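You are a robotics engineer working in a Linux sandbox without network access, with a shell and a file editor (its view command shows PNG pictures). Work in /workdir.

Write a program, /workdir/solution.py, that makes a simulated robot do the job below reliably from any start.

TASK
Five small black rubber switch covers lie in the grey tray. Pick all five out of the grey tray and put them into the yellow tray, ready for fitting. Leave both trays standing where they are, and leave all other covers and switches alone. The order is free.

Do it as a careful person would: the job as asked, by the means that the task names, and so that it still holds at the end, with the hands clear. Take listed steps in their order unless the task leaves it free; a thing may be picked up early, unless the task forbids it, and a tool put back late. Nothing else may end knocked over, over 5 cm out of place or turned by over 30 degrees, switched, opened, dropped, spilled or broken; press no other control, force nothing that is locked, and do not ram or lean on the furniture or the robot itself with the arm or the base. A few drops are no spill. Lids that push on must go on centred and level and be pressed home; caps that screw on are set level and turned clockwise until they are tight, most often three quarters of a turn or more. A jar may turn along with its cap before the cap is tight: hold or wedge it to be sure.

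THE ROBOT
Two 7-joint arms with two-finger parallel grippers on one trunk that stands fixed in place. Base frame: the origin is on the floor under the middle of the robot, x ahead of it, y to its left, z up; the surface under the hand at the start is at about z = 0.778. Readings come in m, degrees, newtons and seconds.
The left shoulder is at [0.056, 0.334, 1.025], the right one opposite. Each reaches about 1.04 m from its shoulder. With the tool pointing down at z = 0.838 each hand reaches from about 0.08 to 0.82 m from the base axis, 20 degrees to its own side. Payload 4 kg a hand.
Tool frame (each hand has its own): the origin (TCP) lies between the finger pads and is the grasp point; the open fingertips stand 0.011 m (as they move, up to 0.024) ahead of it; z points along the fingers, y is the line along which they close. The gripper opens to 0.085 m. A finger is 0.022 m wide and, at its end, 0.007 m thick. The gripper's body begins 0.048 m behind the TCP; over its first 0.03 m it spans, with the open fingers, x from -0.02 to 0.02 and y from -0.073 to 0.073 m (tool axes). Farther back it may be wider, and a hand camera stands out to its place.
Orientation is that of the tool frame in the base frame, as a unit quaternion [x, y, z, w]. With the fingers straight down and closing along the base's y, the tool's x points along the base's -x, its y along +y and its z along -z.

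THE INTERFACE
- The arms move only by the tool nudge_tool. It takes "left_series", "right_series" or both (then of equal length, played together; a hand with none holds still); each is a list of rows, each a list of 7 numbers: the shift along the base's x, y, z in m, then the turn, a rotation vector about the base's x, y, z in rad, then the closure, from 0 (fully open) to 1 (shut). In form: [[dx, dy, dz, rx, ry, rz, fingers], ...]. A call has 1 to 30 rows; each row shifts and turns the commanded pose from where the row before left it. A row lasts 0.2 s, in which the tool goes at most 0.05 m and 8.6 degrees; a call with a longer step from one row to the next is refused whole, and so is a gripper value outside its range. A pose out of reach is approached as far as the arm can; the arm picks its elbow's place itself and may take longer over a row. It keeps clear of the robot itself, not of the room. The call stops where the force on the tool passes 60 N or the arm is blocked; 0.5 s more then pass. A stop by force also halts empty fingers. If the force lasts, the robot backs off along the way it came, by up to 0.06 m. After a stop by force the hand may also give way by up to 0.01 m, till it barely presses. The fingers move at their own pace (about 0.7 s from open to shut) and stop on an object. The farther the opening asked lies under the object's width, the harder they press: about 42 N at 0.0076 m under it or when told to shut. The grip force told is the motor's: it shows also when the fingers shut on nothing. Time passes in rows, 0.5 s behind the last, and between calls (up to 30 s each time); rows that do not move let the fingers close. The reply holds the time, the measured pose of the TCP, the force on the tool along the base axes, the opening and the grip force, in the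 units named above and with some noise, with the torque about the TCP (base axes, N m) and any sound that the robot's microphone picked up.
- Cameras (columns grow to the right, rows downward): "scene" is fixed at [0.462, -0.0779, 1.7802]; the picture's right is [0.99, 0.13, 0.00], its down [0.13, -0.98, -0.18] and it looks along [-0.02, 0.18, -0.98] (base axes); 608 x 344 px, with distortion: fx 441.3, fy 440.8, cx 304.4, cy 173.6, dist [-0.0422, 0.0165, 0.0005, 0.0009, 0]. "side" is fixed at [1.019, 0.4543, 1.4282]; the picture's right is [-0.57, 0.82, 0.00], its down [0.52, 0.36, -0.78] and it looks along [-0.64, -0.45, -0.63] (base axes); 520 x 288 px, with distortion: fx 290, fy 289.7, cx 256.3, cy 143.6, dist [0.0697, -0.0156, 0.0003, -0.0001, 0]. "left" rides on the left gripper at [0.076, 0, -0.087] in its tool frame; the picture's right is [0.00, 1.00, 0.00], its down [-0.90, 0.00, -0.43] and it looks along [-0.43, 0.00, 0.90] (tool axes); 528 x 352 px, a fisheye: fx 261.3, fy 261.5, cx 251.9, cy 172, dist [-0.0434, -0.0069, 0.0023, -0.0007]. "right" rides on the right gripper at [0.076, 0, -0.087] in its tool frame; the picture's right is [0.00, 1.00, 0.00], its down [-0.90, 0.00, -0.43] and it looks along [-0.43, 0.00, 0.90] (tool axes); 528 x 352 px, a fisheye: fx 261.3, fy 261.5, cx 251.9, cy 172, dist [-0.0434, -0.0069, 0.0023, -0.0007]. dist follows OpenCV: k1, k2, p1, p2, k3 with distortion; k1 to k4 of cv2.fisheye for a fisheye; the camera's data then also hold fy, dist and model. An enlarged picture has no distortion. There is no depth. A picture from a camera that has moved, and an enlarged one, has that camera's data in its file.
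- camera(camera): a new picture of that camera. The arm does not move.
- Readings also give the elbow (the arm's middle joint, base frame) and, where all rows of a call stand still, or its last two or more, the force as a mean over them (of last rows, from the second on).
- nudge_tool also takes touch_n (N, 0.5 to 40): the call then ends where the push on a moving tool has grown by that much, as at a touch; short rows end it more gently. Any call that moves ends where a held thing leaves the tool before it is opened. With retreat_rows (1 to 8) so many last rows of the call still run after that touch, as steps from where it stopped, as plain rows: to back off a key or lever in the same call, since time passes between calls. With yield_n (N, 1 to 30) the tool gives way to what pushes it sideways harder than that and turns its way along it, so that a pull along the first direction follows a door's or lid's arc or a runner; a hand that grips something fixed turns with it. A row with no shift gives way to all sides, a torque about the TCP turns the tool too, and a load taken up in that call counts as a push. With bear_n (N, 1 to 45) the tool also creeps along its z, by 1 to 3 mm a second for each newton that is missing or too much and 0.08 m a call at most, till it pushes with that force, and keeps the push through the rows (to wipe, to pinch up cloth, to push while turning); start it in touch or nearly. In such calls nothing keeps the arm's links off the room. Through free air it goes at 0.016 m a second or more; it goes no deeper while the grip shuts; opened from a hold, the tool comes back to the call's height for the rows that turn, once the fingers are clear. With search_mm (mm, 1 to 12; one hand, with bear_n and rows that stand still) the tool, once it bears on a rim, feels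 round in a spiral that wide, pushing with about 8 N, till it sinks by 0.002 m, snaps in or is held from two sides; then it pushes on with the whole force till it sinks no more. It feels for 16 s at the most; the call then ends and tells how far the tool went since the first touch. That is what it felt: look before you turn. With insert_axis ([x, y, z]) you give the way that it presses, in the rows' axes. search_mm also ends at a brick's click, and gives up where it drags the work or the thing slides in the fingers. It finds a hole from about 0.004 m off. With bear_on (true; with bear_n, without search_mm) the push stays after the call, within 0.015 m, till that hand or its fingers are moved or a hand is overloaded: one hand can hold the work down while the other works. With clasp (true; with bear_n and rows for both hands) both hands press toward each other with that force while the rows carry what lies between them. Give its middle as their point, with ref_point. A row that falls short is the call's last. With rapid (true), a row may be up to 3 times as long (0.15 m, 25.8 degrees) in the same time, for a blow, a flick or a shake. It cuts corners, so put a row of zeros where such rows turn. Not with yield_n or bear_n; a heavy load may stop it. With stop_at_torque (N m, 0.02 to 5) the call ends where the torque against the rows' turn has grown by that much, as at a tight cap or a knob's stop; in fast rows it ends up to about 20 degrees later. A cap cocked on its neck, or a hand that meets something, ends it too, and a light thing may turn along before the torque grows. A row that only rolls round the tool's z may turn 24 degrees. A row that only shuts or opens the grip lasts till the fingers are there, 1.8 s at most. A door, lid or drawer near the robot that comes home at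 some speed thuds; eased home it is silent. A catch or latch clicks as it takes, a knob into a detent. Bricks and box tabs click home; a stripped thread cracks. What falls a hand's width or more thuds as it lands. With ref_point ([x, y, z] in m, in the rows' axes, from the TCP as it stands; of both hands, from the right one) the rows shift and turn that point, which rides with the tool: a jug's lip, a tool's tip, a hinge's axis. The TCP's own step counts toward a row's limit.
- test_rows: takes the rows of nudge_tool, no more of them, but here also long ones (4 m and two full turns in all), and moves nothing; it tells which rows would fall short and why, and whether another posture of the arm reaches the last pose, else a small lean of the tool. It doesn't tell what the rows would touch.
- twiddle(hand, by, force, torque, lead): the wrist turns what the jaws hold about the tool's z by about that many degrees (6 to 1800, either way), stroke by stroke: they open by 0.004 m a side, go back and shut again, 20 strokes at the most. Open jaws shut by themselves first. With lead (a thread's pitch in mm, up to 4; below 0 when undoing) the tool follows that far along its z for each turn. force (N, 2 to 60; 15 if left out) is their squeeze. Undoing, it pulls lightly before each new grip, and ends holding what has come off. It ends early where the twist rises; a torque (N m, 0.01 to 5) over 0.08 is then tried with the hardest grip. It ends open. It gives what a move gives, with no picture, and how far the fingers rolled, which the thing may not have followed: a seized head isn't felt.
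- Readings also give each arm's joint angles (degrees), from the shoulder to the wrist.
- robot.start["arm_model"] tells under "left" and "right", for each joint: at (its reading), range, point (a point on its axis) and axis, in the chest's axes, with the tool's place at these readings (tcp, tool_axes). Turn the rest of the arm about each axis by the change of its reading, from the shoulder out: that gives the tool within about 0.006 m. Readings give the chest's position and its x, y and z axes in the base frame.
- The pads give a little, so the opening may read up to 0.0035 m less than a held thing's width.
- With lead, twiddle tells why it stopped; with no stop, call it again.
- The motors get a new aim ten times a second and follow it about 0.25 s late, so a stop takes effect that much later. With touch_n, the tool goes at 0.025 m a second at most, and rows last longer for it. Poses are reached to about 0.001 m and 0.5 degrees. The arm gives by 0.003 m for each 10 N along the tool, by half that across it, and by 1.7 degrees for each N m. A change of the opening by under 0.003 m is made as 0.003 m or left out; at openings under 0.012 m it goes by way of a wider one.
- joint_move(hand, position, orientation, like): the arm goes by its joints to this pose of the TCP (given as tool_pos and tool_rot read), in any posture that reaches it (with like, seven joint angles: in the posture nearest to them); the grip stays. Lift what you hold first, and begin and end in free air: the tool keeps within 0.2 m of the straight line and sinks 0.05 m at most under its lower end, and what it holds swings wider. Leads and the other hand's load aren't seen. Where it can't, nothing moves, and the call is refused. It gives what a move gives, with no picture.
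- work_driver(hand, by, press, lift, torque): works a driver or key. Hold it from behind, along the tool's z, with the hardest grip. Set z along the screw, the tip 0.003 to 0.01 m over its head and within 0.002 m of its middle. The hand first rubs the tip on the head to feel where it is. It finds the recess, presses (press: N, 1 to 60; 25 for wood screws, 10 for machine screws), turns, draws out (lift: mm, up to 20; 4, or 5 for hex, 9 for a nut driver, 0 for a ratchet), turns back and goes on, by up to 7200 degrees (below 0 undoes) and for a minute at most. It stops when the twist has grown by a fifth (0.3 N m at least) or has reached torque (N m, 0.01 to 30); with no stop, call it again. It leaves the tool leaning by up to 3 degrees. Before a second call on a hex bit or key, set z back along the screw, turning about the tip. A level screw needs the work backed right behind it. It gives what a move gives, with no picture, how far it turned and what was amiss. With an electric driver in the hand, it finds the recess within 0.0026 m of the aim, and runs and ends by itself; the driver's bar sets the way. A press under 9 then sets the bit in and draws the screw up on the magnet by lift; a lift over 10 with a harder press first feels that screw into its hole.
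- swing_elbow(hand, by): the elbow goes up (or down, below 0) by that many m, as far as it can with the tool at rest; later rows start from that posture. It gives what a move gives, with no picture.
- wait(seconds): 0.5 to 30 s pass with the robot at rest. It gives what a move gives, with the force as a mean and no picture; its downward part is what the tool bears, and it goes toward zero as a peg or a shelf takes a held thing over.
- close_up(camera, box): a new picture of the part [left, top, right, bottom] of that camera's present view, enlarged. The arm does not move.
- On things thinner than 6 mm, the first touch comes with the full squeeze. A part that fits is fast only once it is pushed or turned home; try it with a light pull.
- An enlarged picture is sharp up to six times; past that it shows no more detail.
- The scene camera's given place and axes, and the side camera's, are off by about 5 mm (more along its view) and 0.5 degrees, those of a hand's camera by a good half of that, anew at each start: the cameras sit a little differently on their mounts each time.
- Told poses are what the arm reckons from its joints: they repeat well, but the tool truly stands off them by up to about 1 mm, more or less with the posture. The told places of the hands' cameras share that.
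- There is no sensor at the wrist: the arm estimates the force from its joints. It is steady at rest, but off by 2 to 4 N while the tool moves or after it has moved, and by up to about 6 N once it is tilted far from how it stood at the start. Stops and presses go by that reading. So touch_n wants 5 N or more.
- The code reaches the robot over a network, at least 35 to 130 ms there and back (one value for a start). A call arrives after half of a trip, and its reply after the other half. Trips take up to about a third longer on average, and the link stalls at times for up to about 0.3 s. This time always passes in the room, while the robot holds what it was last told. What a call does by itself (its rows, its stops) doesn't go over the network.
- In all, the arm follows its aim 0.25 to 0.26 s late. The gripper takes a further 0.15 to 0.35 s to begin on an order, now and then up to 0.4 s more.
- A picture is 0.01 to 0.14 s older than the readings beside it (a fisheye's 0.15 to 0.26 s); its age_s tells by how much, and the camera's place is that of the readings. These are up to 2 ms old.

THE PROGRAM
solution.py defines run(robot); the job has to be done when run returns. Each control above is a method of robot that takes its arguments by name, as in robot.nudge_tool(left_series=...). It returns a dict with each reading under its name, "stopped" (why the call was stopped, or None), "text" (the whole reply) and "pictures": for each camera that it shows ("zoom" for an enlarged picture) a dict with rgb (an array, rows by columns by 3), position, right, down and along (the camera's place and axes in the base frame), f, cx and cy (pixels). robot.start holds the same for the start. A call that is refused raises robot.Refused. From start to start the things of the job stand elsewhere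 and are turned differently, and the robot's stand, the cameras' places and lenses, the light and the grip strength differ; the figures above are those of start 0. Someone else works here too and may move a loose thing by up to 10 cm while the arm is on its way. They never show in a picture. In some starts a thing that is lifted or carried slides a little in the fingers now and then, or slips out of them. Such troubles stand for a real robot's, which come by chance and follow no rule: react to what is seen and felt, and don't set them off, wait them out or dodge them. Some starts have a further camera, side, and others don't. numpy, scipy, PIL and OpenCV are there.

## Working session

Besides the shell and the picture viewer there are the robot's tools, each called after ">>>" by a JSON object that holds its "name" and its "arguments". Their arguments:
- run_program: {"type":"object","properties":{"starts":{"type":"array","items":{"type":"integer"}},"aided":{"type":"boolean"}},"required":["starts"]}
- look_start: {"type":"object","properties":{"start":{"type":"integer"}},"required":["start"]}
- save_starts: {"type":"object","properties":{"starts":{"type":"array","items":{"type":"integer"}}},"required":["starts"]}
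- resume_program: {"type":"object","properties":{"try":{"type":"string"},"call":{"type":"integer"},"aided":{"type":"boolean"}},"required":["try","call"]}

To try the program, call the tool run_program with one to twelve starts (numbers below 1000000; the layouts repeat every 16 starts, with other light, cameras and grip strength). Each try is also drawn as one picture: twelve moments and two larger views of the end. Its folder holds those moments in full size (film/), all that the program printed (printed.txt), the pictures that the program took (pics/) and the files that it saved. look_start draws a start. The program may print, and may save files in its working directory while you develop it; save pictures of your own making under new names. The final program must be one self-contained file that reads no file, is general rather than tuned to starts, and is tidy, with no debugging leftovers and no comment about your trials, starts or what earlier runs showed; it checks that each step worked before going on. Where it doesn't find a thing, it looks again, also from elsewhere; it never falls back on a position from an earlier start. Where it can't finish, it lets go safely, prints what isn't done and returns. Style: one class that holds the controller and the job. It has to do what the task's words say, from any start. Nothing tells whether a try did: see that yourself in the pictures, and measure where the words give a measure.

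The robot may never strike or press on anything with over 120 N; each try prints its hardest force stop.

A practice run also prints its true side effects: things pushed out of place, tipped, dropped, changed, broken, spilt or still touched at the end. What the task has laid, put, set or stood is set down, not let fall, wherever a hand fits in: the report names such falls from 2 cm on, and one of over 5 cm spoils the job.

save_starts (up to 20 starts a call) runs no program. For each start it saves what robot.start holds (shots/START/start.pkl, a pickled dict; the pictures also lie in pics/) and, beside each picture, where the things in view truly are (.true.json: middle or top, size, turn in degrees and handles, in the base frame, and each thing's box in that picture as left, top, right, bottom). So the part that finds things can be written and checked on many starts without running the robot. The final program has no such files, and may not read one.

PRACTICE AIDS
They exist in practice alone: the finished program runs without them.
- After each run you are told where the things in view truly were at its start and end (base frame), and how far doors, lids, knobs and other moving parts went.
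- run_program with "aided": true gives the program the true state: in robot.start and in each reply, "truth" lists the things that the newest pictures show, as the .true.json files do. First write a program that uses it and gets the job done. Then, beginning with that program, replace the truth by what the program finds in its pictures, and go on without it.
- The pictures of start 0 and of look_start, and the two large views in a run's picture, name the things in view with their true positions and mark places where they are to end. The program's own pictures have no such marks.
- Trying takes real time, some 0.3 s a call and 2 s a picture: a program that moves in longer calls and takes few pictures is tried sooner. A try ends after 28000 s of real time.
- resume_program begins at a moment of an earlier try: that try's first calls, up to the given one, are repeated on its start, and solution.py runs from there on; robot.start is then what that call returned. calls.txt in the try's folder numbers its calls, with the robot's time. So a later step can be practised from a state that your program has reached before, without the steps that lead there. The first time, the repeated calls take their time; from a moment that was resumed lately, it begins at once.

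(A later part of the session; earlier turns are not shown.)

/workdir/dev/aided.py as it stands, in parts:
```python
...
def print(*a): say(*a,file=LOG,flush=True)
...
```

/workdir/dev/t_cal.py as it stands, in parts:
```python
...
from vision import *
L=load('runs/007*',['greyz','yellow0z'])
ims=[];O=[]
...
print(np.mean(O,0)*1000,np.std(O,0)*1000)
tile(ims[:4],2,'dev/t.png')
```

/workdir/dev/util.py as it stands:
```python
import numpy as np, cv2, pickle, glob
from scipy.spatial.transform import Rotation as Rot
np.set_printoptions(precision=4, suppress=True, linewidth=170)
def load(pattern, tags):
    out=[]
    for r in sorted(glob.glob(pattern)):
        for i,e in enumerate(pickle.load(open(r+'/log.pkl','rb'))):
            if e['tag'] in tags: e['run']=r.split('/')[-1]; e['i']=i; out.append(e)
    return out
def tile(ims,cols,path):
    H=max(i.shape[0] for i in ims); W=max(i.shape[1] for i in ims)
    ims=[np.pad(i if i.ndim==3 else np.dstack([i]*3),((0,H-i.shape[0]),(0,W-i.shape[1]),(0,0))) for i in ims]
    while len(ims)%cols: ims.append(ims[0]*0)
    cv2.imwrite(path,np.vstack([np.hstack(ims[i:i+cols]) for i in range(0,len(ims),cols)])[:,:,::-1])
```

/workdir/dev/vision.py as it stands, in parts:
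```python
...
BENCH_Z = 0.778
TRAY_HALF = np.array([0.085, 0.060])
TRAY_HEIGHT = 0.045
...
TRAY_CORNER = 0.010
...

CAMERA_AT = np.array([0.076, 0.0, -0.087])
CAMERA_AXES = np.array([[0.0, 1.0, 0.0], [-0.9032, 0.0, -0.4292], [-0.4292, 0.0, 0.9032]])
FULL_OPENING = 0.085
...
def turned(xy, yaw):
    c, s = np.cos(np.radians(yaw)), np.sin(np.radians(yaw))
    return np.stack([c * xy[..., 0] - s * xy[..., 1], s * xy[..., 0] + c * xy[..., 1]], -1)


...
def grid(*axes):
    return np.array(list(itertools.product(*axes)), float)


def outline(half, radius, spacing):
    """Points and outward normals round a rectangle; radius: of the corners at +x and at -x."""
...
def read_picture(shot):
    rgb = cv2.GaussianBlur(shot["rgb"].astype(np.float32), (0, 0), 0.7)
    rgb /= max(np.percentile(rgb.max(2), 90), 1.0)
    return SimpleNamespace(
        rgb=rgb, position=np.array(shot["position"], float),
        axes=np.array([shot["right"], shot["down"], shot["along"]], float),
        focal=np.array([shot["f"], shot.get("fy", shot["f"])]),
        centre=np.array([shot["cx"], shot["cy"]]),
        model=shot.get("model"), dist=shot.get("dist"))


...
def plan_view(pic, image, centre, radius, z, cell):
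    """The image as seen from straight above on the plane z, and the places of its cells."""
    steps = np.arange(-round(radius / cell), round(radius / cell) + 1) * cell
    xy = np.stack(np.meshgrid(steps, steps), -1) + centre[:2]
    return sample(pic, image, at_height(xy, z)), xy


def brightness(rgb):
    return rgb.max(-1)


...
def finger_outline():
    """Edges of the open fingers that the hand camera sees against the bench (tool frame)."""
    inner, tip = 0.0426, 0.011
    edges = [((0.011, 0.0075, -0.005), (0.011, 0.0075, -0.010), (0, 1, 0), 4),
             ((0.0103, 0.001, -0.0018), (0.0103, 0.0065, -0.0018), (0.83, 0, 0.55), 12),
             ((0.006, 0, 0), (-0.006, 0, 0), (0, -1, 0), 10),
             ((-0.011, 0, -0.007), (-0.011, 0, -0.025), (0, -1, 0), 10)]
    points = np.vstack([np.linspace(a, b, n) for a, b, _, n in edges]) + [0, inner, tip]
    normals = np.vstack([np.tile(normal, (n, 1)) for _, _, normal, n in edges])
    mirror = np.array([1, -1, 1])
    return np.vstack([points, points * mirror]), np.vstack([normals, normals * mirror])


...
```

```bash
cd /workdir; cat > dev/v1.py <<'E'
import sys; sys.path.insert(0,'dev')
from util import *
L=load('runs/007*',['scene'])
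tile([e['pic']['rgb'] for e in L[:6]],2,'dev/t.png')
L=[e for e in load('runs/007*',['greyz']) if e['i']==4]
tile([e['pic']['rgb'] for e in L[:6]],3,'dev/t2.png')
import json
print(json.dumps(L[0]['truth'],indent=0)[:2500].replace('\n',' '))
E
python dev/v1.py
```

```text
[ { "name": "new rubber cover", "centre": [ 0.691, 0.068, 0.79 ], "size": [ 0.05, 0.022, 0.015 ], "yaw": -133.0, "tilt": 0, "foot_top_z": [ 0.782, 0.797 ] }, { "name": "yellow rework tray", "centre": [ 0.448, -0.133, 0.8 ], "size": [ 0.17, 0.12, 0.045 ], "yaw": -151.0, "tilt": 0, "foot_top_z": [ 0.778, 0.823 ] }, { "name": "new rubber cover", "centre": [ 0.706, 0.121, 0.79 ], "size": [ 0.05, 0.022, 0.015 ], "yaw": -135.0, "tilt": 0, "foot_top_z": [ 0.782, 0.797 ] }, { "name": "new rubber cover", "centre": [ 0.647, 0.055, 0.79 ], "size": [ 0.05, 0.022, 0.015 ], "yaw": -133.0, "tilt": 0, "foot_top_z": [ 0.782, 0.797 ] }, { "name": "new rubber cover", "centre": [ 0.743, 0.084, 0.79 ], "size": [ 0.05, 0.022, 0.015 ], "yaw": -135.0, "tilt": 0, "foot_top_z": [ 0.782, 0.797 ] }, { "name": "new rubber cover", "centre": [ 0.684, 0.013, 0.79 ], "size": [ 0.05, 0.022, 0.015 ], "yaw": -135.0, "tilt": 0, "foot_top_z": [ 0.782, 0.797 ] }, { "name": "cover's boot", "centre": [ 0.656, 0.065, 0.8 ], "handles": [ [ 0.656, 0.065, 0.802 ] ], "moves": "slides", "axis": [ 0.0, 0.0, -1.0 ], "now": 0.0, "shut_open": [ 0.0, 0.004 ] }, { "name": "cover's boot", "centre": [ 0.716, 0.13, 0.8 ], "handles": [ [ 0.716, 0.13, 0.802 ] ], "moves": "slides", "axis": [ 0.0, 0.0, -1.0 ], "now": 0.0, "shut_open": [ 0.0, 0.004 ] }, { "name": "cover's boot", "centre": [ 0.701, 0.078, 0.8 ], "handles": [ [ 0.701, 0.078, 0.802 ] ], "moves": "slides", "axis": [ 0.0, 0.0, -1.0 ], "now": 0.0, "shut_open": [ 0.0, 0.004 ] }, { "name": "grey counting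 tray", "centre": [ 0.7, 0.078, 0.8 ], "size": [ 0.17, 0.12, 0.045 ], "yaw": -135.0, "tilt": 0, "foot_top_z": [ 0.778, 0.823 ] }, { "name": "cover's boot", "centre": [ 0.752, 0.093, 0.8 ], "handles": [ [ 0.752, 0.093, 0.802 ] ], "moves": "slides", "axis": [ 0.0, 0.0, -1.0 ], "now": 0.0, "shut_open": [ 0.0, 0.004 ] }, { "name": "cover's boot", "centre": [ 0.694, 0.023, 0.8 ], "handles": [ [ 0.694, 0.023, 0.802 ] ], "moves": "slides", "axis": [ 0.0, 0.0, -1.0 ], "now": 0.0, "shut_open": [ 0.0, 0.004 ] }, { "name": "cover's boot", "centre": [ 0.862, 0.079, 0.791 ], "handles": [ [ 0.861, 0.08, 0.791 ] ], "moves": "slides", "axis": [ 0.71, -0.71, 0.0 ], "now": 0.0, "shut_open": [ 0.0, 0.004 ] }, { "name": "rubber cover", "centre": [ 0.86, 0.062, 0.791 ], "size": [ 0.05, 0.022, 0.015 ], "yaw": -135.0, "tilt": 90, "foot_top_z": [ 0.78, 0.802 ] }, { "name": "covered door switch", "centre": [ 0.871, 0.05, 0.791 ], "size": [ 0.045, 0.018, 0.028 ], "yaw": -135.0, "tilt
```

View /workdir/dev/t.png

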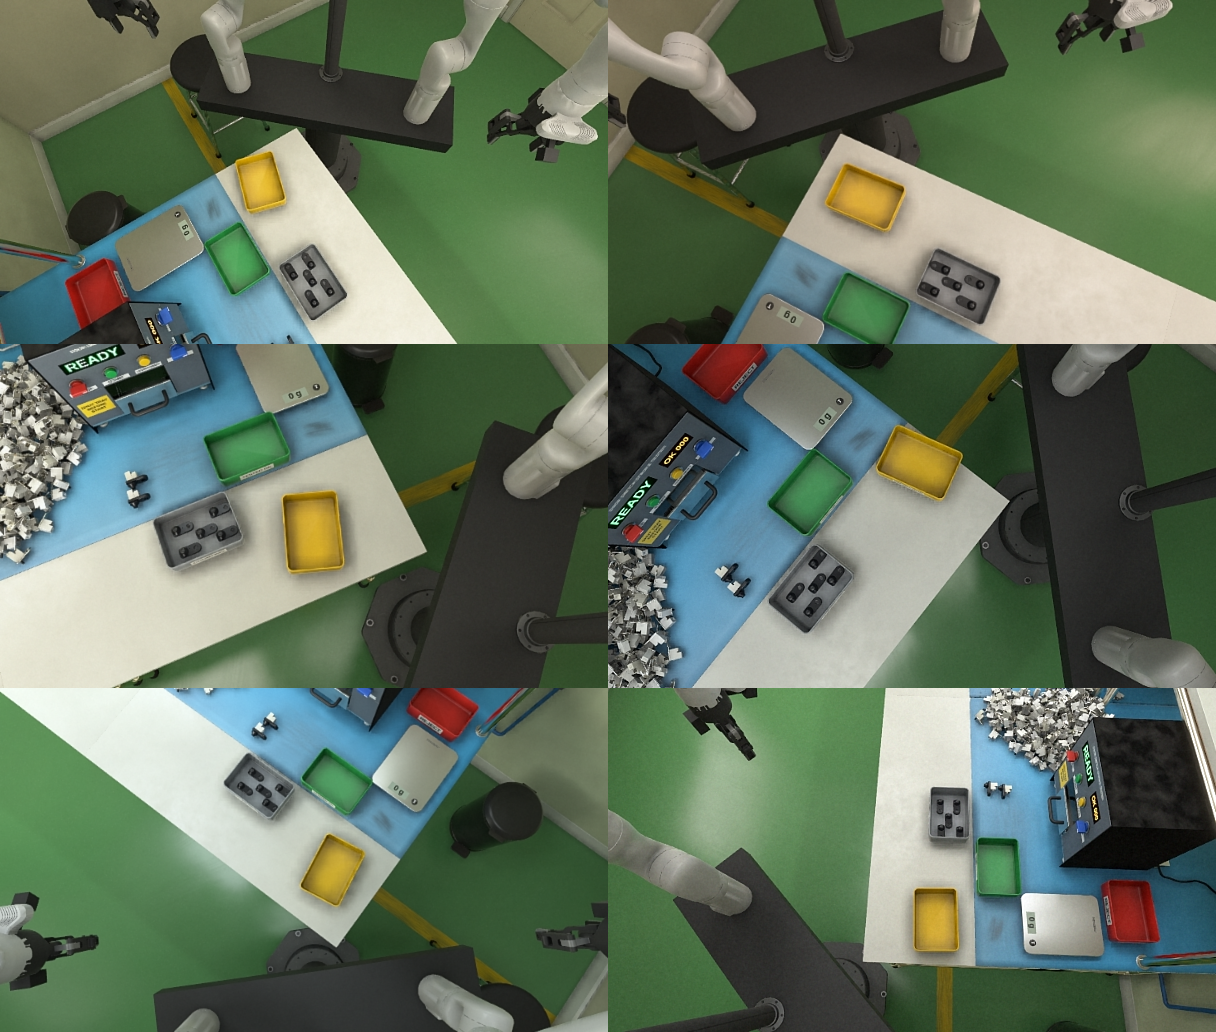

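View /workdir/dev/t2.png

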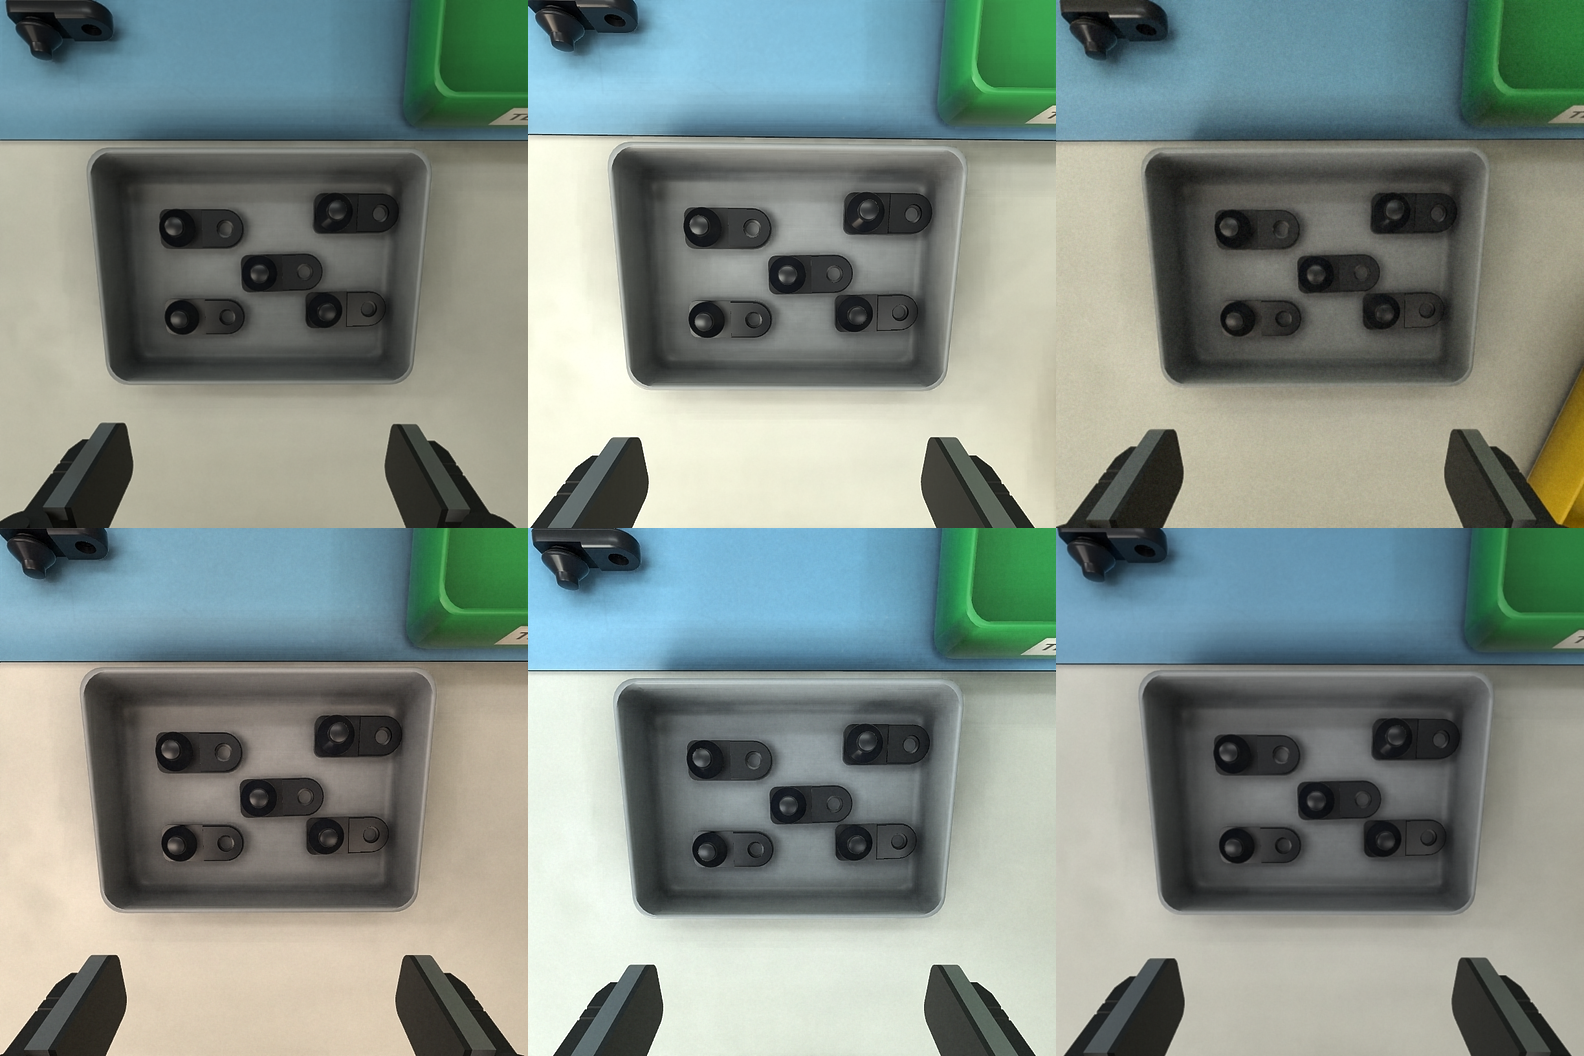

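```bash
cd /workdir; python - <<'E'
import re
s=open('dev/vision.py').read()
s=s.replace("CAMERA_AT = np.array([0.076, 0.0, -0.087])","CAMERA_AT = np.array([0.0763, 0.0, -0.0867])")
s=s.replace("[-0.9032, 0.0, -0.4292], [-0.4292, 0.0, 0.9032]","[-0.9026, 0.0, -0.4304], [-0.4304, 0.0, 0.9026]")
s=s.replace("""    rgb /= max(np.percentile(rgb.max(2), 90), 1.0)
""","""    paleness = rgb.min(2)
    rgb /= np.maximum(np.median(rgb[paleness >= np.percentile(paleness, 88)], 0), 1.0)
""")
s=s.replace("((0.011, 0.0075, -0.005), (0.011, 0.0075, -0.010)","((0.011, 0.007, -0.005), (0.011, 0.007, -0.010)")
s+='''


def ramp(value, low, high):
    return np.clip((value - low) / (high - low), 0, 1)


def box_distance(xy, half, radius=0.0):
    """Signed distance from a rectangle with round corners, below zero inside."""
    excess = np.abs(xy) - half + radius
    return np.linalg.norm(np.maximum(excess, 0), axis=-1) + np.minimum(excess.max(-1), 0) - radius


def colour_likeness(rgb, colour):
    red, green, blue = np.moveaxis(rgb, -1, 0)
    top = rgb.max(-1) + 0.03
    if colour == "yellow":
        return ramp((green - blue) / top, 0.1, 0.45) * ramp((red - green) / top, -0.1, 0.05)
    if colour == "green":
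        return ramp((green - np.maximum(red, blue)) / top, 0.05, 0.5)
    return ramp((top - 0.03 - rgb.min(-1)) / top, 0.4, 0.2) * ramp(top, 0.85, 0.65)


def spot_trays(pic, colour, centre, radius, count):
    """The likeliest rough poses of a tray: a patch of its colour with bright bench round it."""
    cell = 0.005
    rgb, places = plan_view(pic, pic.rgb, centre, radius, BENCH_Z + 0.8 * TRAY_HEIGHT, cell)
    like = np.nan_to_num(colour_likeness(rgb, colour), nan=0.3).astype(np.float32)
    bench = np.nan_to_num(ramp(brightness(rgb), 0.55, 0.8), nan=0.3).astype(np.float32)
    steps = np.arange(-26, 27) * cell
    yaws = np.arange(0, 180, 5)
    scores = []
    for yaw in yaws:
        distance = box_distance(turned(np.stack(np.meshgrid(steps, steps), -1), -yaw), TRAY_HALF, TRAY_CORNER)
        inside, ring = distance < 0, (distance > 0) & (distance < 0.025)
        inside, ring = inside / inside.sum(), ring / ring.sum()
        scores.append(cv2.filter2D(like, -1, inside - ring, borderType=cv2.BORDER_CONSTANT)
                      * (0.4 + 0.6 * cv2.filter2D(bench, -1, ring, borderType=cv2.BORDER_CONSTANT)))
    best, best_yaw = np.max(scores, 0), yaws[np.argmax(scores, 0)]
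    found = []
    while len(found) < count and best.max() > 0.25:
        at = np.unravel_index(best.argmax(), best.shape)
        found.append(SimpleNamespace(colour=colour, xy=places[at], yaw=float(best_yaw[at]), z=BENCH_Z, fit=best[at]))
        best[np.linalg.norm(places - places[at], axis=-1) < 0.1] = 0
    return found
'''
open('dev/vision.py','w').write(s)
E
cat > dev/t_spot.py <<'E'
import sys; sys.path.insert(0,'dev')
from util import *
from vision import *
import json,time
items=[(e['run'],e['pic'],e['truth']) for e in load('runs/00[67]*',['scene'])]
for st in range(16):
    d=pickle.load(open(f'shots/{st}/start.pkl','rb'))
    T=[]
    for f in glob.glob(f'shots/{st}/**/*.true.json',recursive=True):
        j=json.load(open(f)); T+= j if isinstance(j,list) else j['things']
    for cam in ['scene','side']:
        if cam in d['pictures']: items.append((f'{st}{cam}',d['pictures'][cam],T))
for name,p,T in items:
    pic=read_picture(p); s=name.ljust(12); t0=time.time()
    for col in ['grey','yellow','green']:
        tr=[t for t in T if col in t['name'] and 'tray' in t['name']]
        F=spot_trays(pic,col,np.array([0.55,0]),0.5,3)
        if not tr: s+=' | none'; continue
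        s+=' | '+col[:4]+' '+' '.join('%.2f(%d,%d)'%(f.fit,1000*np.linalg.norm(f.xy-tr[0]['centre'][:2]),(f.yaw-tr[0]['yaw']+90)%180-90) for f in F).ljust(30)
    print(s)
print(time.time()-t0)
E
python dev/t_spot.py
```

```text
006_start0   | none | yell 0.52(5,0)                      | none
006_start1   | none | yell 0.76(8,1)                      | none
006_start2   | none | yell 0.75(9,-2)                     | none
007_start10  | none | yell 0.75(7,1)                      | none
007_start12  | none | yell 0.76(1,-3)                     | none
007_start13  | none | yell 0.71(4,-2)                     | none
007_start15  | none | yell 0.65(8,1)                      | none
007_start3   | none | yell 0.74(2,1)                      | none
007_start4   | none | yell 0.77(6,-2)                     | none
007_start5   | none | yell 0.75(0,-1)                     | none
007_start6   | none | yell 0.90(13,-1)                    | none
007_start7   | none | yell 0.69(7,0)                      | none
007_start8   | none | yell 0.87(5,1)                      | none
0scene       | grey 0.47(33,-85) 0.37(69,85) 0.36(682,45) | yell 0.51(12,5)                     | none
0side        | grey 0.67(9,0) 0.35(266,0) 0.33(399,-5) | yell 0.55(30,-5) 0.29(71,-50)       | none
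1scene       | grey 0.59(9,0) 0.39(409,0) 0.27(573,-45) | yell 0.70(12,1)                     | none
1side        | grey 0.47(25,85) 0.41(81,85) 0.31(575,-45) | yell 0.54(9,6) 0.30(95,26)          | none
2scene       | grey 0.51(10,0) 0.38(396,-5) 0.35(473,-15) | yell 0.71(9,-2)                     | gree 0.46(10,0)                    
2side        | grey 0.47(10,0) 0.44(394,0)         | yell 0.63(30,3) 0.29(71,78)         | gree 0.54(7,0)                     
3scene       | grey 0.48(30,-85) 0.41(455,80) 0.39(72,85) | yell 0.74(2,1)                      | gree 0.41(4,0)                     
3side        | grey 0.73(5,0) 0.41(399,-5) 0.31(469,5) | yell 0.66(9,1)                      | gree 0.58(2,0)                     
4scene       | grey 0.52(7,0) 0.49(228,-90) 0.31(509,0) | yell 0.69(6,-2)                     | gree                               
4side        | grey 0.48(31,-85) 0.42(399,-5)      | yell 0.59(19,-2)                    | gree 0.52(7,0)                     
5scene       | grey 0.57(5,0) 0.42(405,5) 0.36(473,-5) | yell 0.70(0,-1)                     | none
5side        | grey 0.54(9,-5) 0.33(388,0)         | yell 0.53(51,-71) 0.39(49,89)       | none
6scene       | grey 0.62(5,0) 0.44(393,-5) 0.39(359,45) | yell 0.88(13,-1)                    | gree 0.51(15,0) 0.29(316,25)       
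6side        | grey 0.56(9,0) 0.34(394,-5) 0.28(303,0) | yell 0.71(9,-1)                     | gree 0.50(2,0)                     
7scene       | grey 0.48(35,-85) 0.41(386,0) 0.33(65,-80) | yell 0.67(7,0)                      | gree 0.40(11,0)                    
7side        | grey 0.52(25,85) 0.36(337,0) 0.34(573,-90) | yell 0.51(10,0)                     | gree 0.44(7,0)                     
8scene       | grey 0.59(2,0) 0.41(394,-5) 0.33(475,-10) | yell 0.82(5,1)                      | gree 0.49(8,0)                     
8side        | grey 0.52(30,85) 0.35(80,75) 0.34(408,-45) | yell 0.61(2,11)                     | gree 0.36(3,0)                     
9scene       | none | yell 0.59(1,-1)                     | gree                               
9side        | none | yell 0.45(41,89) 0.27(61,-41)       | gree 0.53(3,0)                     
10scene      | grey 0.63(2,0) 0.43(399,0) 0.35(474,-5) | yell 0.75(7,1)                      | gree 0.54(4,0)                     
10side       | grey 0.52(30,85) 0.38(77,85) 0.25(482,70) | yell 0.56(4,1)                      | gree 0.41(3,0)                     
11scene      | none | yell 0.71(8,0)                      | gree 0.42(7,0)                     
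11side       | none | yell 0.60(41,0)                     | gree 0.53(7,0)                     
12scene      | grey 0.48(3,0) 0.38(409,0) 0.31(410,0) | yell 0.76(1,-3)                     | gree 0.35(2,0)                     
12side       | grey 0.57(8,0) 0.38(389,-5) 0.31(283,0) | yell 0.74(5,-3) 0.31(108,-3)        | gree 0.54(11,0)                    
13scene      | grey 0.50(27,-85) 0.33(405,0) 0.32(76,85) | yell 0.70(4,-2)                     | gree 0.38(7,0)                     
13side       | grey 0.52(8,0) 0.40(404,-5)         | yell 0.62(8,-2)                     | gree 0.45(7,0)                     
14scene      | grey 0.54(10,0) 0.41(405,0) 0.29(775,45) | yell 0.81(7,1)                      | gree 0.45(7,0)                     
14side       | grey 0.49(8,-45) 0.32(696,-45) 0.30(389,-5) | yell 0.70(9,1)                      | gree 0.46(7,0)                     
15scene      | grey 0.55(20,0) 0.41(455,-90) 0.33(509,-5) | yell 0.64(8,1)                      | gree 0.47(14,0) 0.26(438,5)        
15side       | grey 0.53(8,0) 0.27(378,-10)        | yell 0.50(46,1)                     | gree 0.47(7,0)                     
0.4463160037994385
```

```bash
cd /workdir; cat >> dev/util.py <<'E'
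def trays_of(run):
    T={}
    for e in pickle.load(open('runs/'+run+'/log.pkl','rb'))[:6]:
        for t in e['truth']:
            if 'tray' in t['name']: T.setdefault(t['name'],t)
    return list(T.values())
E
python - <<'E'
import sys; sys.path.insert(0,'/workdir/dev')
from util import *
e=load('runs/007*',['scene'])[0]
print([t['name'] for t in e['truth']])
print([t['name'] for t in trays_of(e['run'])])
E
sed -i "s/(e\['run'\],e\['pic'\],e\['truth'\])/(e['run'],e['pic'],trays_of(e['run']))/" dev/t_spot.py; python dev/t_spot.py | head -13
```

```text
['new rubber cover', 'yellow rework tray', 'new rubber cover', 'new rubber cover', 'new rubber cover', 'new rubber cover']
['yellow rework tray', 'green OK tray', 'grey counting tray']
006_start0   | grey 0.47(33,-85) 0.38(69,85) 0.26(705,-45) | yell 0.52(5,0)                      | gree 0.34(2,0)                     
006_start1   | grey 0.73(9,0) 0.28(568,45) 0.28(330,0) | yell 0.76(8,1)                      | gree 0.59(14,0)                    
006_start2   | grey 0.59(10,0) 0.42(458,5) 0.32(393,5) | yell 0.75(9,-2)                     | gree 0.50(10,0)                    
007_start10  | grey 0.64(2,0) 0.41(463,5) 0.36(395,-5) | yell 0.75(7,1)                      | gree 0.57(4,0)                     
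007_start12  | grey 0.48(3,0) 0.39(409,0) 0.31(410,0) | yell 0.76(1,-3)                     | gree 0.36(2,0)                     
007_start13  | grey 0.50(27,-85) 0.34(405,0) 0.32(76,85) | yell 0.71(4,-2)                     | gree 0.40(7,0)                     
007_start15  | grey 0.55(20,0) 0.41(455,-90) 0.33(509,-5) | yell 0.65(8,1)                      | gree 0.48(14,0)                    
007_start3   | grey 0.47(2,0) 0.37(445,-90) 0.32(490,-5) | yell 0.74(2,1)                      | gree 0.41(4,0)                     
007_start4   | grey 0.52(7,0) 0.32(509,-5) 0.29(106,85) | yell 0.77(6,-2)                     | gree 0.41(7,0)                     
007_start5   | grey 0.62(5,0) 0.43(463,5) 0.35(396,5) | yell 0.75(0,-1)                     | gree 0.54(3,0)                     
007_start6   | grey 0.67(5,0) 0.42(393,-5) 0.35(470,-15) | yell 0.90(13,-1)                    | gree 0.59(15,0)                    
007_start7   | grey 0.48(35,-85) 0.42(386,0) 0.34(65,-85) | yell 0.69(7,0)                      | gree 0.41(11,0)                    
007_start8   | grey 0.68(2,0) 0.45(394,-5) 0.37(475,-10) | yell 0.87(5,1)                      | gree 0.56(8,0)                     
```

```bash
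cd /workdir; cat > dev/v2.py <<'E'
import sys; sys.path.insert(0,'dev')
from util import *
from vision import *
ims=[]
for e in load('runs/00[67]*',['scene']):
    if e['run'] not in ('006_start0','007_start13','007_start7','007_start15'): continue
    pic=read_picture(e['pic'])
    rgb,pl=plan_view(pic,pic.rgb,np.array([0.65,0]),0.35,0.814,0.002)
    rgb=np.nan_to_num(rgb)
    ims+=[np.clip(rgb*230,0,255).astype(np.uint8),(colour_likeness(rgb,'grey')*255).astype(np.uint8),(ramp(brightness(rgb),0.55,0.8)*255).astype(np.uint8)]
tile(ims,3,'dev/t.png')
E
python dev/v2.py
```

```text
(no output)
```

View /workdir/dev/t.png

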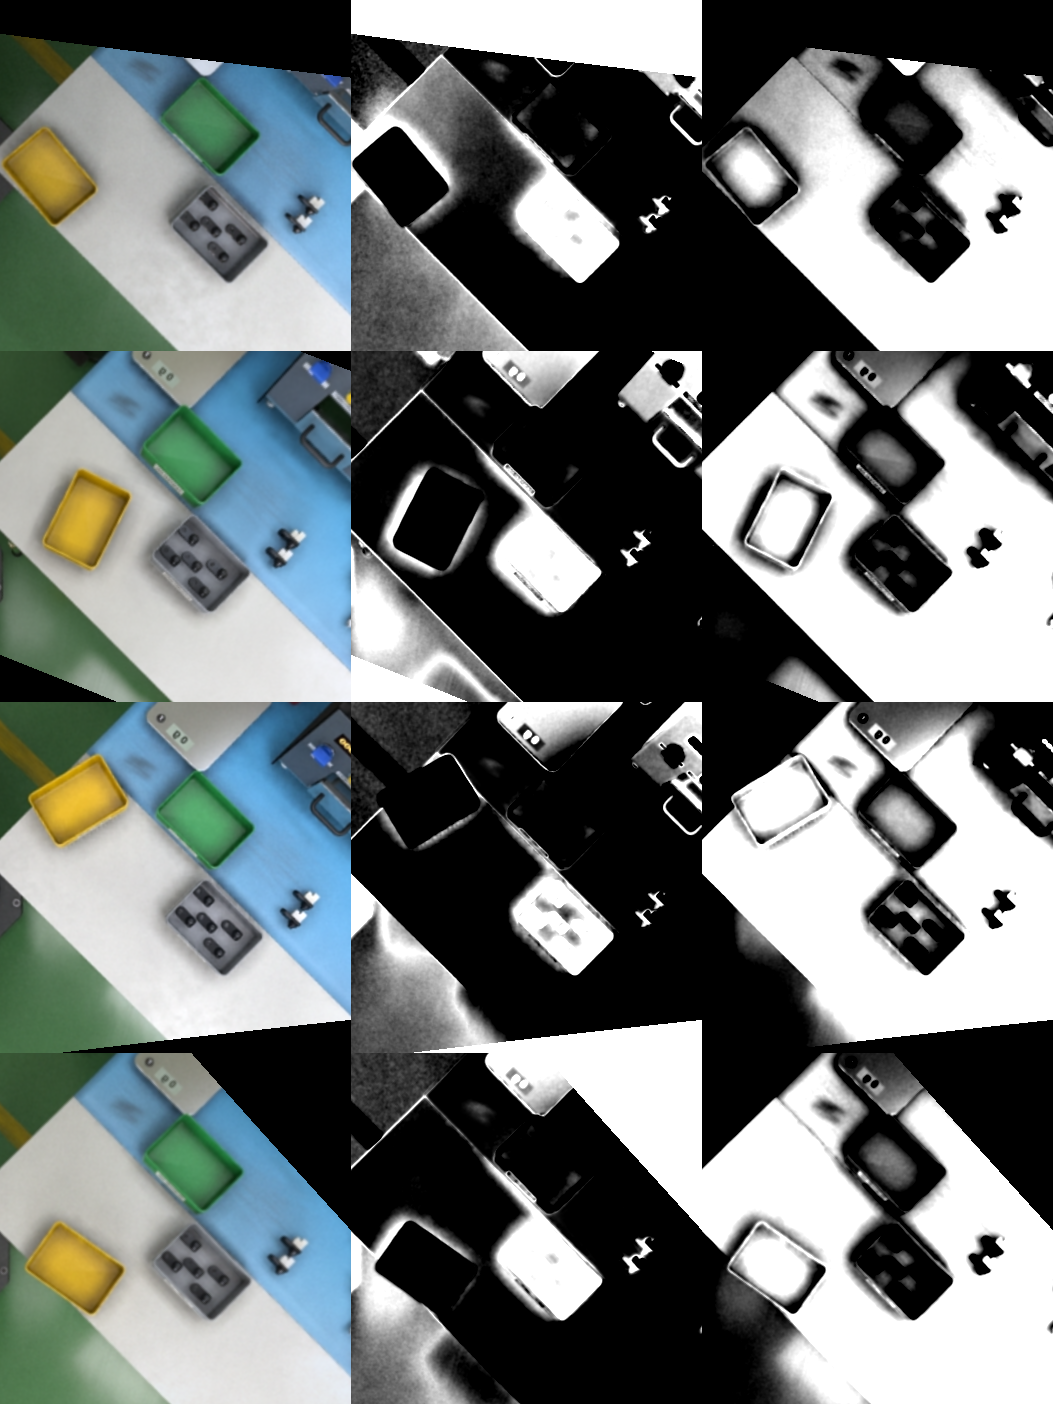

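```bash
cd /workdir; python - <<'E'
s=open('dev/vision.py').read()
s=s[:s.index('def spot_trays')]
s+='''def match_outline(plan, cell, points, normals, scale):
    """For each cell of a plan view: how well a dark shape centred there fits, and at which yaw."""
    slopes = np.nan_to_num(np.gradient(plan))[::-1]
    slopes = (slopes / np.sqrt((slopes ** 2).sum(0) + scale ** 2)).astype(np.float32)
    size = int(np.linalg.norm(points, axis=1).max() / cell) + 2
    yaws = np.arange(0.0, 180.0, 5.0)
    scores = np.zeros((len(yaws), *plan.shape))
    for score, yaw in zip(scores, yaws):
        columns, rows = (np.round(turned(points, yaw) / cell).astype(int) + size).T
        for slope, weights in zip(slopes, turned(normals, yaw).T):
            kernel = np.zeros((2 * size + 1,) * 2, np.float32)
            np.add.at(kernel, (rows, columns), weights / len(points))
            score += cv2.filter2D(slope, -1, kernel, borderType=cv2.BORDER_CONSTANT)
    return scores.max(0), yaws[scores.argmax(0)]


def peaks(score, yaws, places, least, apart):
    """Poses at the summits of a score map, the best first."""
    score = score.copy()
    while score.max() > least:
        at = np.unravel_index(score.argmax(), score.shape)
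        yield np.array([*places[at], yaws[at]]), score[at]
        score[np.linalg.norm(places - places[at], axis=-1) < apart] = 0


def tray_image(pic, colour):
    """An image in which the tray is darker than what lies round it."""
    if colour == "grey":
        return np.log(brightness(pic.rgb) + 0.05)
    return -colour_likeness(pic.rgb, colour)


def spot_trays(pic, colour, centre, radius):
    cell, z = 0.004, BENCH_Z + TRAY_HEIGHT
    image = cv2.GaussianBlur(tray_image(pic, colour), (0, 0), cell * pic.focal[0] / (pic.position[2] - z) / 2)
    plan, places = plan_view(pic, image, centre, radius, z, cell)
    score, yaws = match_outline(plan, cell, *outline(TRAY_HALF - 0.001, TRAY_CORNER, cell), 0.06)
    like, _ = plan_view(pic, colour_likeness(pic.rgb, colour), centre, radius, z, cell)
    score *= ramp(cv2.blur(np.nan_to_num(like, nan=0.5), (20, 20)), 0.1, 0.55)
    return [SimpleNamespace(xy=p[:2], yaw=p[2], fit=f) for p, f in peaks(score, yaws, places, 0.25, 0.1)]
'''
open('dev/vision.py','w').write(s)
E
sed -i 's/0.5,3)/0.5)[:3]/' dev/t_spot.py; python dev/t_spot.py
```

```text
006_start0   | grey 0.77(7,0) 0.47(633,45) 0.44(496,45) | yell 0.99(3,0) 0.29(277,-5)         | gree 0.96(5,0) 0.58(413,0) 0.47(435,0)
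006_start1   | grey 0.84(5,0) 0.51(360,5) 0.51(602,-50) | yell 0.89(6,1)                      | gree 0.97(9,0) 0.49(315,-90) 0.46(439,0)
006_start2   | grey 0.75(11,0) 0.60(391,85) 0.54(462,45) | yell 0.94(13,3)                     | gree 0.96(15,0) 0.49(369,0) 0.46(452,-90)
007_start10  | grey 0.90(2,0) 0.53(390,0) 0.50(578,45) | yell 0.85(7,-4)                     | gree 0.98(7,0) 0.71(369,-90) 0.50(335,0)
007_start12  | grey 0.83(2,0) 0.51(694,-10) 0.48(456,40) | yell 0.92(4,2)                      | gree 0.86(2,0) 0.67(384,0) 0.49(343,0)
007_start13  | grey 0.73(8,0) 0.67(366,0) 0.52(509,65) | yell 0.96(2,-2)                     | gree 0.91(4,0) 0.49(387,0) 0.33(445,0)
007_start15  | grey 0.74(21,0) 0.62(495,45) 0.47(429,-90) | yell 0.90(10,1)                     | gree 0.97(14,0) 0.56(438,5) 0.49(373,0)
007_start3   | grey 0.71(6,0) 0.49(701,45) 0.47(463,45) | yell 0.98(1,1)                      | gree 0.96(7,0) 0.61(443,0) 0.50(365,0)
007_start4   | grey 0.81(22,0) 0.51(436,-90) 0.42(537,-90) | yell 0.97(9,-2)                     | gree 0.96(12,0) 0.61(439,0) 0.49(349,-90)
007_start5   | grey 0.85(2,0) 0.49(442,45) 0.48(505,0) | yell 0.97(2,-1)                     | gree 0.97(4,0) 0.53(399,0) 0.50(318,-90)
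007_start6   | grey 0.82(12,0) 0.56(415,0) 0.50(502,0) | yell 0.95(16,-1)                    | gree 0.96(11,0) 0.50(304,-90) 0.46(573,45)
007_start7   | grey 0.69(14,0) 0.53(687,40) 0.51(513,-90) | yell 0.98(7,0)                      | gree 0.94(14,0) 0.56(449,0) 0.48(362,0)
007_start8   | grey 0.87(7,0) 0.56(756,0) 0.51(434,-40) | yell 0.96(9,1)                      | gree 0.97(6,0) 0.69(389,-90) 0.50(334,0)
0scene       | grey 0.77(7,0) 0.48(631,50) 0.47(365,55) | yell 0.81(9,0) 0.29(277,-5)         | none
0side        | grey 0.79(1,0) 0.60(537,45) 0.56(584,10) | yell 0.74(34,0) 0.38(70,-5)         | none
1scene       | grey 0.86(5,0) 0.53(393,-90) 0.51(360,5) | yell 0.87(6,1)                      | none
1side        | grey 0.78(4,0) 0.45(130,55) 0.37(505,45) | yell 0.61(12,1)                     | none
2scene       | grey 0.76(11,0) 0.61(391,85) 0.55(527,-50) | yell 0.93(13,-2)                    | gree 0.96(15,0) 0.46(452,85)       
2side        | grey 0.82(6,0) 0.60(529,40) 0.58(471,-90) | yell 0.76(35,3) 0.37(68,-2) 0.25(292,3) | gree 0.87(4,0) 0.49(313,-90) 0.46(492,50)
3scene       | grey 0.71(6,0) 0.52(701,45) 0.51(440,85) | yell 0.98(1,1)                      | gree 0.96(7,0) 0.61(443,0) 0.55(365,0)
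3side        | grey 0.89(2,0) 0.58(698,0) 0.57(419,0) | yell 0.69(4,1)                      | gree 0.91(7,0) 0.48(302,-90) 0.43(481,0)
4scene       | grey 0.82(22,0) 0.54(430,-85) 0.46(225,-80) | yell 0.90(9,3)                      | gree 0.59(439,0) 0.47(446,0) 0.45(586,0)
4side        | grey 0.84(10,0) 0.55(501,40) 0.47(476,80) | yell 0.75(6,-2) 0.34(95,-7)         | gree 0.89(8,0) 0.67(311,-90) 0.46(443,50)
5scene       | grey 0.85(2,0) 0.51(442,45) 0.48(508,0) | yell 0.96(2,-1)                     | none
5side        | grey 0.79(6,0) 0.58(508,40) 0.52(543,45) | yell 0.53(27,-81) 0.30(73,79)       | none
6scene       | grey 0.83(12,0) 0.53(415,0) 0.49(304,0) | yell 0.95(16,-1)                    | gree 0.97(11,0) 0.43(303,-90) 0.37(486,-90)
6side        | grey 0.85(3,0) 0.59(568,45) 0.53(371,-10) | yell 0.79(4,-1)                     | gree 0.87(3,0) 0.70(298,-90) 0.53(289,-90)
7scene       | grey 0.69(14,0) 0.52(685,45) 0.47(498,-10) | yell 0.98(7,0)                      | gree 0.94(14,0) 0.56(449,0) 0.47(366,0)
7side        | grey 0.79(6,0) 0.60(502,-90) 0.54(430,-90) | yell 0.81(5,0)                      | gree 0.96(7,0) 0.45(471,80) 0.36(785,-50)
8scene       | grey 0.87(7,0) 0.53(434,-40) 0.49(662,-65) | yell 0.96(9,1)                      | gree 0.97(6,0) 0.55(389,-90) 0.51(334,0)
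8side        | grey 0.72(1,0) 0.43(342,20) 0.42(126,55) | yell 0.84(12,1)                     | gree 0.92(13,0) 0.54(446,80) 0.45(573,55)
9scene       | none | yell 0.97(7,-1)                     | gree 0.44(502,-90) 0.36(449,0) 0.35(363,-90)
9side        | none | yell 0.53(28,4)                     | gree 0.97(8,0) 0.53(372,-90) 0.50(318,-90)
10scene      | grey 0.89(2,0) 0.51(390,0) 0.51(701,20) | yell 0.86(7,-4)                     | gree 0.97(7,0) 0.72(369,-90) 0.50(335,0)
10side       | grey 0.80(2,0) 0.58(503,-90) 0.50(593,75) | yell 0.70(3,1)                      | gree 0.81(9,0) 0.45(420,0) 0.32(467,45)
11scene      | none | yell 0.95(5,0)                      | gree 0.95(8,0) 0.56(462,5) 0.37(408,0)
11side       | none | yell 0.68(7,0)                      | gree 0.89(5,0) 0.48(426,45) 0.32(459,0)
12scene      | grey 0.82(2,0) 0.51(480,45) 0.49(482,-90) | yell 0.92(4,2)                      | gree 0.86(2,0) 0.50(319,-90) 0.46(509,45)
12side       | grey 0.89(6,0) 0.60(670,5) 0.58(402,-20) | yell 0.78(10,2) 0.31(112,2)         | gree 0.92(18,0) 0.48(514,0) 0.48(317,0)
13scene      | grey 0.73(8,0) 0.67(366,0) 0.48(434,0) | yell 0.96(2,-2)                     | gree 0.91(4,0) 0.58(355,-90) 0.36(456,5)
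13side       | grey 0.90(8,0) 0.50(537,50) 0.45(435,-90) | yell 0.68(2,-2)                     | gree 0.97(6,0) 0.48(339,-90) 0.45(432,45)
14scene      | grey 0.82(10,0) 0.57(571,15) 0.54(634,50) | yell 0.95(3,1)                      | gree 0.98(8,0) 0.54(358,-90) 0.49(325,-90)
14side       | grey 0.74(2,0) 0.50(583,-60) 0.45(416,-5) | yell 0.80(4,1)                      | gree 0.83(10,0) 0.54(331,0) 0.45(456,0)
15scene      | grey 0.74(10,0) 0.61(510,45) 0.47(465,-45) | yell 0.88(10,1)                     | gree 0.97(14,0) 0.50(438,5) 0.44(563,45)
15side       | grey 0.71(4,0) 0.57(577,45) 0.56(621,30) | yell 0.73(9,1)                      | gree 0.83(2,5) 0.37(434,5) 0.34(627,50)
1.3110647201538086
```

```bash
cd /workdir; python - <<'E'
import json,glob
seen={}
for st in [2,6,8]:
  for f in glob.glob(f'shots/{st}/**/*.true.json',recursive=True):
    j=json.load(open(f)); j=j if isinstance(j,list) else j['things']
    for t in j:
        if 'size' in t and 'cover' not in t['name']: seen.setdefault((st,t['name']),t)
for k,t in seen.items(): print(k,t['centre'],t['size'],t.get('foot_top_z'))
s=open('dev/vision.py').read()
s=s.replace('''    return [SimpleNamespace(xy=p[:2], yaw=p[2], fit=f) for p, f in peaks(score, yaws, places, 0.25, 0.1)]
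''','''    bench, _ = plan_view(pic, ramp(brightness(pic.rgb), 0.4, 0.7), centre, radius, z, cell)
    ring = np.abs(np.linalg.norm(grid(*[np.arange(-30, 31) * cell] * 2), axis=1).reshape(61, 61) - 0.11) < 0.01
    score *= ramp(cv2.filter2D(np.nan_to_num(bench, nan=0.5), -1, ring / ring.sum()), 0.0, 0.7)
    return [SimpleNamespace(xy=p[:2], yaw=p[2], fit=f) for p, f in peaks(score, yaws, places, 0.25, 0.1)]
''')
open('dev/vision.py','w').write(s)
E
python dev/t_spot.py
```

```text
(2, 'yellow rework tray') [0.361, -0.088, 0.8] [0.17, 0.12, 0.045] [0.778, 0.823]
(2, 'green OK tray') [0.682, -0.138, 0.802] [0.17, 0.12, 0.045] [0.78, 0.825]
(2, 'grey counting tray') [0.7, 0.078, 0.8] [0.17, 0.12, 0.045] [0.778, 0.823]
(2, 'parts scale') [0.697, -0.371, 0.789] [0.17, 0.22, 0.018] [0.78, 0.798]
(6, 'yellow rework tray') [0.443, -0.015, 0.8] [0.17, 0.12, 0.045] [0.778, 0.823]
(6, 'green OK tray') [0.647, -0.173, 0.802] [0.17, 0.12, 0.045] [0.78, 0.825]
(6, 'grey counting tray') [0.665, 0.043, 0.8] [0.17, 0.12, 0.045] [0.778, 0.823]
(8, 'yellow rework tray') [0.537, 0.0, 0.8] [0.17, 0.12, 0.045] [0.778, 0.823]
(8, 'green OK tray') [0.718, -0.103, 0.802] [0.17, 0.12, 0.045] [0.78, 0.825]
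(8, 'grey counting tray') [0.735, 0.113, 0.8] [0.17, 0.12, 0.045] [0.778, 0.823]
006_start0   | grey 0.77(7,0) 0.35(100,60) 0.35(363,0) | yell 0.82(3,0)                      | gree 0.96(5,0) 0.27(594,0)         
006_start1   | grey 0.84(5,0) 0.41(393,-90) 0.40(403,-85) | yell 0.89(6,1)                      | gree 0.97(9,0) 0.35(439,0) 0.28(486,0)
006_start2   | grey 0.75(11,0) 0.42(366,85) 0.40(475,5) | yell 0.88(12,-2)                    | gree 0.96(15,0) 0.25(335,-90)      
007_start10  | grey 0.90(2,0) 0.40(387,0) 0.38(481,0) | yell 0.85(7,-4)                     | gree 0.98(7,0) 0.34(365,-90) 0.30(516,0)
007_start12  | grey 0.83(2,0) 0.33(107,60) 0.29(408,5) | yell 0.92(4,2)                      | gree 0.86(2,0) 0.29(490,0) 0.28(627,0)
007_start13  | grey 0.73(8,0) 0.54(366,0) 0.33(101,55) | yell 0.96(2,-2)                     | gree 0.91(4,0)                     
007_start15  | grey 0.74(21,0) 0.41(449,-90) 0.37(462,-90) | yell 0.86(10,1)                     | gree 0.97(14,0)                    
007_start3   | grey 0.71(6,0) 0.42(437,-90) 0.36(368,5) | yell 0.98(1,1)                      | gree 0.96(7,0) 0.33(571,0)         
007_start4   | grey 0.81(22,0) 0.35(126,65) 0.32(398,85) | yell 0.97(9,-2)                     | gree 0.96(12,0) 0.33(446,0) 0.33(523,0)
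007_start5   | grey 0.85(2,0) 0.40(480,0) 0.37(388,0) | yell 0.97(2,-1)                     | gree 0.97(4,0) 0.31(421,0) 0.31(481,0)
007_start6   | grey 0.82(12,0) 0.50(376,0) 0.47(388,85) | yell 0.95(16,-1)                    | gree 0.96(11,0) 0.31(304,-90)      
007_start7   | grey 0.69(14,0) 0.38(87,55) 0.30(394,0) | yell 0.98(7,0)                      | gree 0.94(14,0) 0.30(630,0)        
007_start8   | grey 0.87(7,0) 0.46(382,0) 0.42(471,0) | yell 0.96(9,1)                      | gree 0.97(6,0) 0.34(389,-90) 0.31(432,0)
0scene       | grey 0.77(7,0) 0.41(635,-5) 0.35(363,0) | yell 0.72(9,0)                      | none
0side        | grey 0.79(1,0) 0.45(379,0) 0.43(377,-5) | yell 0.72(34,0)                     | none
1scene       | grey 0.86(5,0) 0.47(393,-90) 0.40(450,-90) | yell 0.87(6,1)                      | none
1side        | grey 0.78(4,0) 0.45(130,55)         | yell 0.61(12,1)                     | none
2scene       | grey 0.76(11,0) 0.43(565,15) 0.40(366,85) | yell 0.86(12,-2)                    | gree 0.96(15,0)                    
2side        | grey 0.82(6,0) 0.51(382,0) 0.28(349,10) | yell 0.76(35,3)                     | gree 0.87(4,0) 0.30(528,0) 0.29(97,0)
3scene       | grey 0.71(6,0) 0.51(440,85) 0.43(288,0) | yell 0.98(1,1)                      | gree 0.96(7,0) 0.30(618,0) 0.27(432,0)
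3side        | grey 0.89(2,0) 0.41(383,5) 0.39(419,0) | yell 0.69(4,1)                      | gree 0.91(7,0) 0.34(481,0) 0.29(300,-90)
4scene       | grey 0.82(22,0) 0.46(225,-80) 0.45(161,55) | yell 0.90(9,3)                      | gree 0.40(586,0) 0.34(446,0) 0.32(399,-35)
4side        | grey 0.84(10,0) 0.44(386,0) 0.30(465,-90) | yell 0.75(6,-2) 0.34(95,-7)         | gree 0.89(8,0) 0.42(309,-90) 0.33(454,0)
5scene       | grey 0.85(2,0) 0.41(480,0) 0.36(388,0) | yell 0.96(2,-1)                     | none
5side        | grey 0.79(6,0) 0.42(378,0) 0.32(450,85) | yell 0.53(45,-1)                    | none
6scene       | grey 0.83(12,0) 0.49(380,0) 0.43(470,5) | yell 0.95(16,-1)                    | gree 0.97(11,0) 0.33(323,20) 0.29(484,85)
6side        | grey 0.85(3,0) 0.39(367,5) 0.31(100,-90) | yell 0.79(4,-1)                     | gree 0.87(3,0) 0.51(298,-90) 0.33(97,10)
7scene       | grey 0.69(14,0) 0.45(285,45) 0.38(90,60) | yell 0.98(7,0)                      | gree 0.94(14,0) 0.30(626,0)        
7side        | grey 0.79(6,0) 0.44(576,50) 0.42(106,45) | yell 0.81(5,0)                      | gree 0.96(7,0) 0.43(471,80) 0.28(578,45)
8scene       | grey 0.87(7,0) 0.46(382,0) 0.41(471,0) | yell 0.96(9,1)                      | gree 0.97(6,0) 0.28(515,0) 0.28(432,0)
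8side        | grey 0.72(1,0) 0.37(126,55) 0.29(315,-55) | yell 0.84(12,1)                     | gree 0.90(13,0) 0.33(547,0) 0.26(441,0)
9scene       | none | yell 0.93(4,-1)                     | gree 0.30(359,-90) 0.29(570,0) 0.25(508,0)
9side        | none | yell 0.50(32,4)                     | gree 0.97(8,0) 0.31(510,0) 0.29(429,0)
10scene      | grey 0.89(2,0) 0.42(391,5) 0.38(481,0) | yell 0.86(7,-4)                     | gree 0.97(7,0) 0.33(365,-90) 0.29(536,0)
10side       | grey 0.80(2,0) 0.41(119,55) 0.28(500,-90) | yell 0.70(3,1)                      | gree 0.81(9,0) 0.32(608,0) 0.31(402,0)
11scene      | none | yell 0.95(5,0)                      | gree 0.95(8,0) 0.25(639,-55)       
11side       | none | yell 0.67(29,-90)                   | gree 0.89(5,0) 0.31(98,0) 0.30(509,0)
12scene      | grey 0.82(2,0) 0.36(482,-90) 0.33(107,60) | yell 0.92(4,2)                      | gree 0.86(2,0) 0.30(485,0) 0.28(622,0)
12side       | grey 0.89(6,0) 0.42(374,5) 0.34(280,0) | yell 0.78(10,2) 0.31(112,2)         | gree 0.92(18,0) 0.37(514,0)        
13scene      | grey 0.73(8,0) 0.54(366,0) 0.43(462,60) | yell 0.96(2,-2)                     | gree 0.91(4,0)                     
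13side       | grey 0.90(8,0) 0.38(394,5) 0.31(347,0) | yell 0.68(2,-2)                     | gree 0.97(6,0) 0.31(518,0) 0.27(459,0)
14scene      | grey 0.82(10,0) 0.34(396,0) 0.33(101,55) | yell 0.95(3,1)                      | gree 0.98(8,0) 0.30(618,0) 0.28(473,0)
14side       | grey 0.74(2,0) 0.36(364,0) 0.35(101,40) | yell 0.80(4,1)                      | gree 0.83(10,0) 0.30(513,0)        
15scene      | grey 0.74(10,0) 0.42(449,-90) 0.36(462,-90) | yell 0.84(10,1)                     | gree 0.97(14,0) 0.28(342,-90) 0.25(438,5)
15side       | grey 0.71(4,0) 0.40(350,0) 0.30(454,-85) | yell 0.72(9,1)                      | gree 0.83(2,5) 0.31(105,15)        
1.1928317546844482
```

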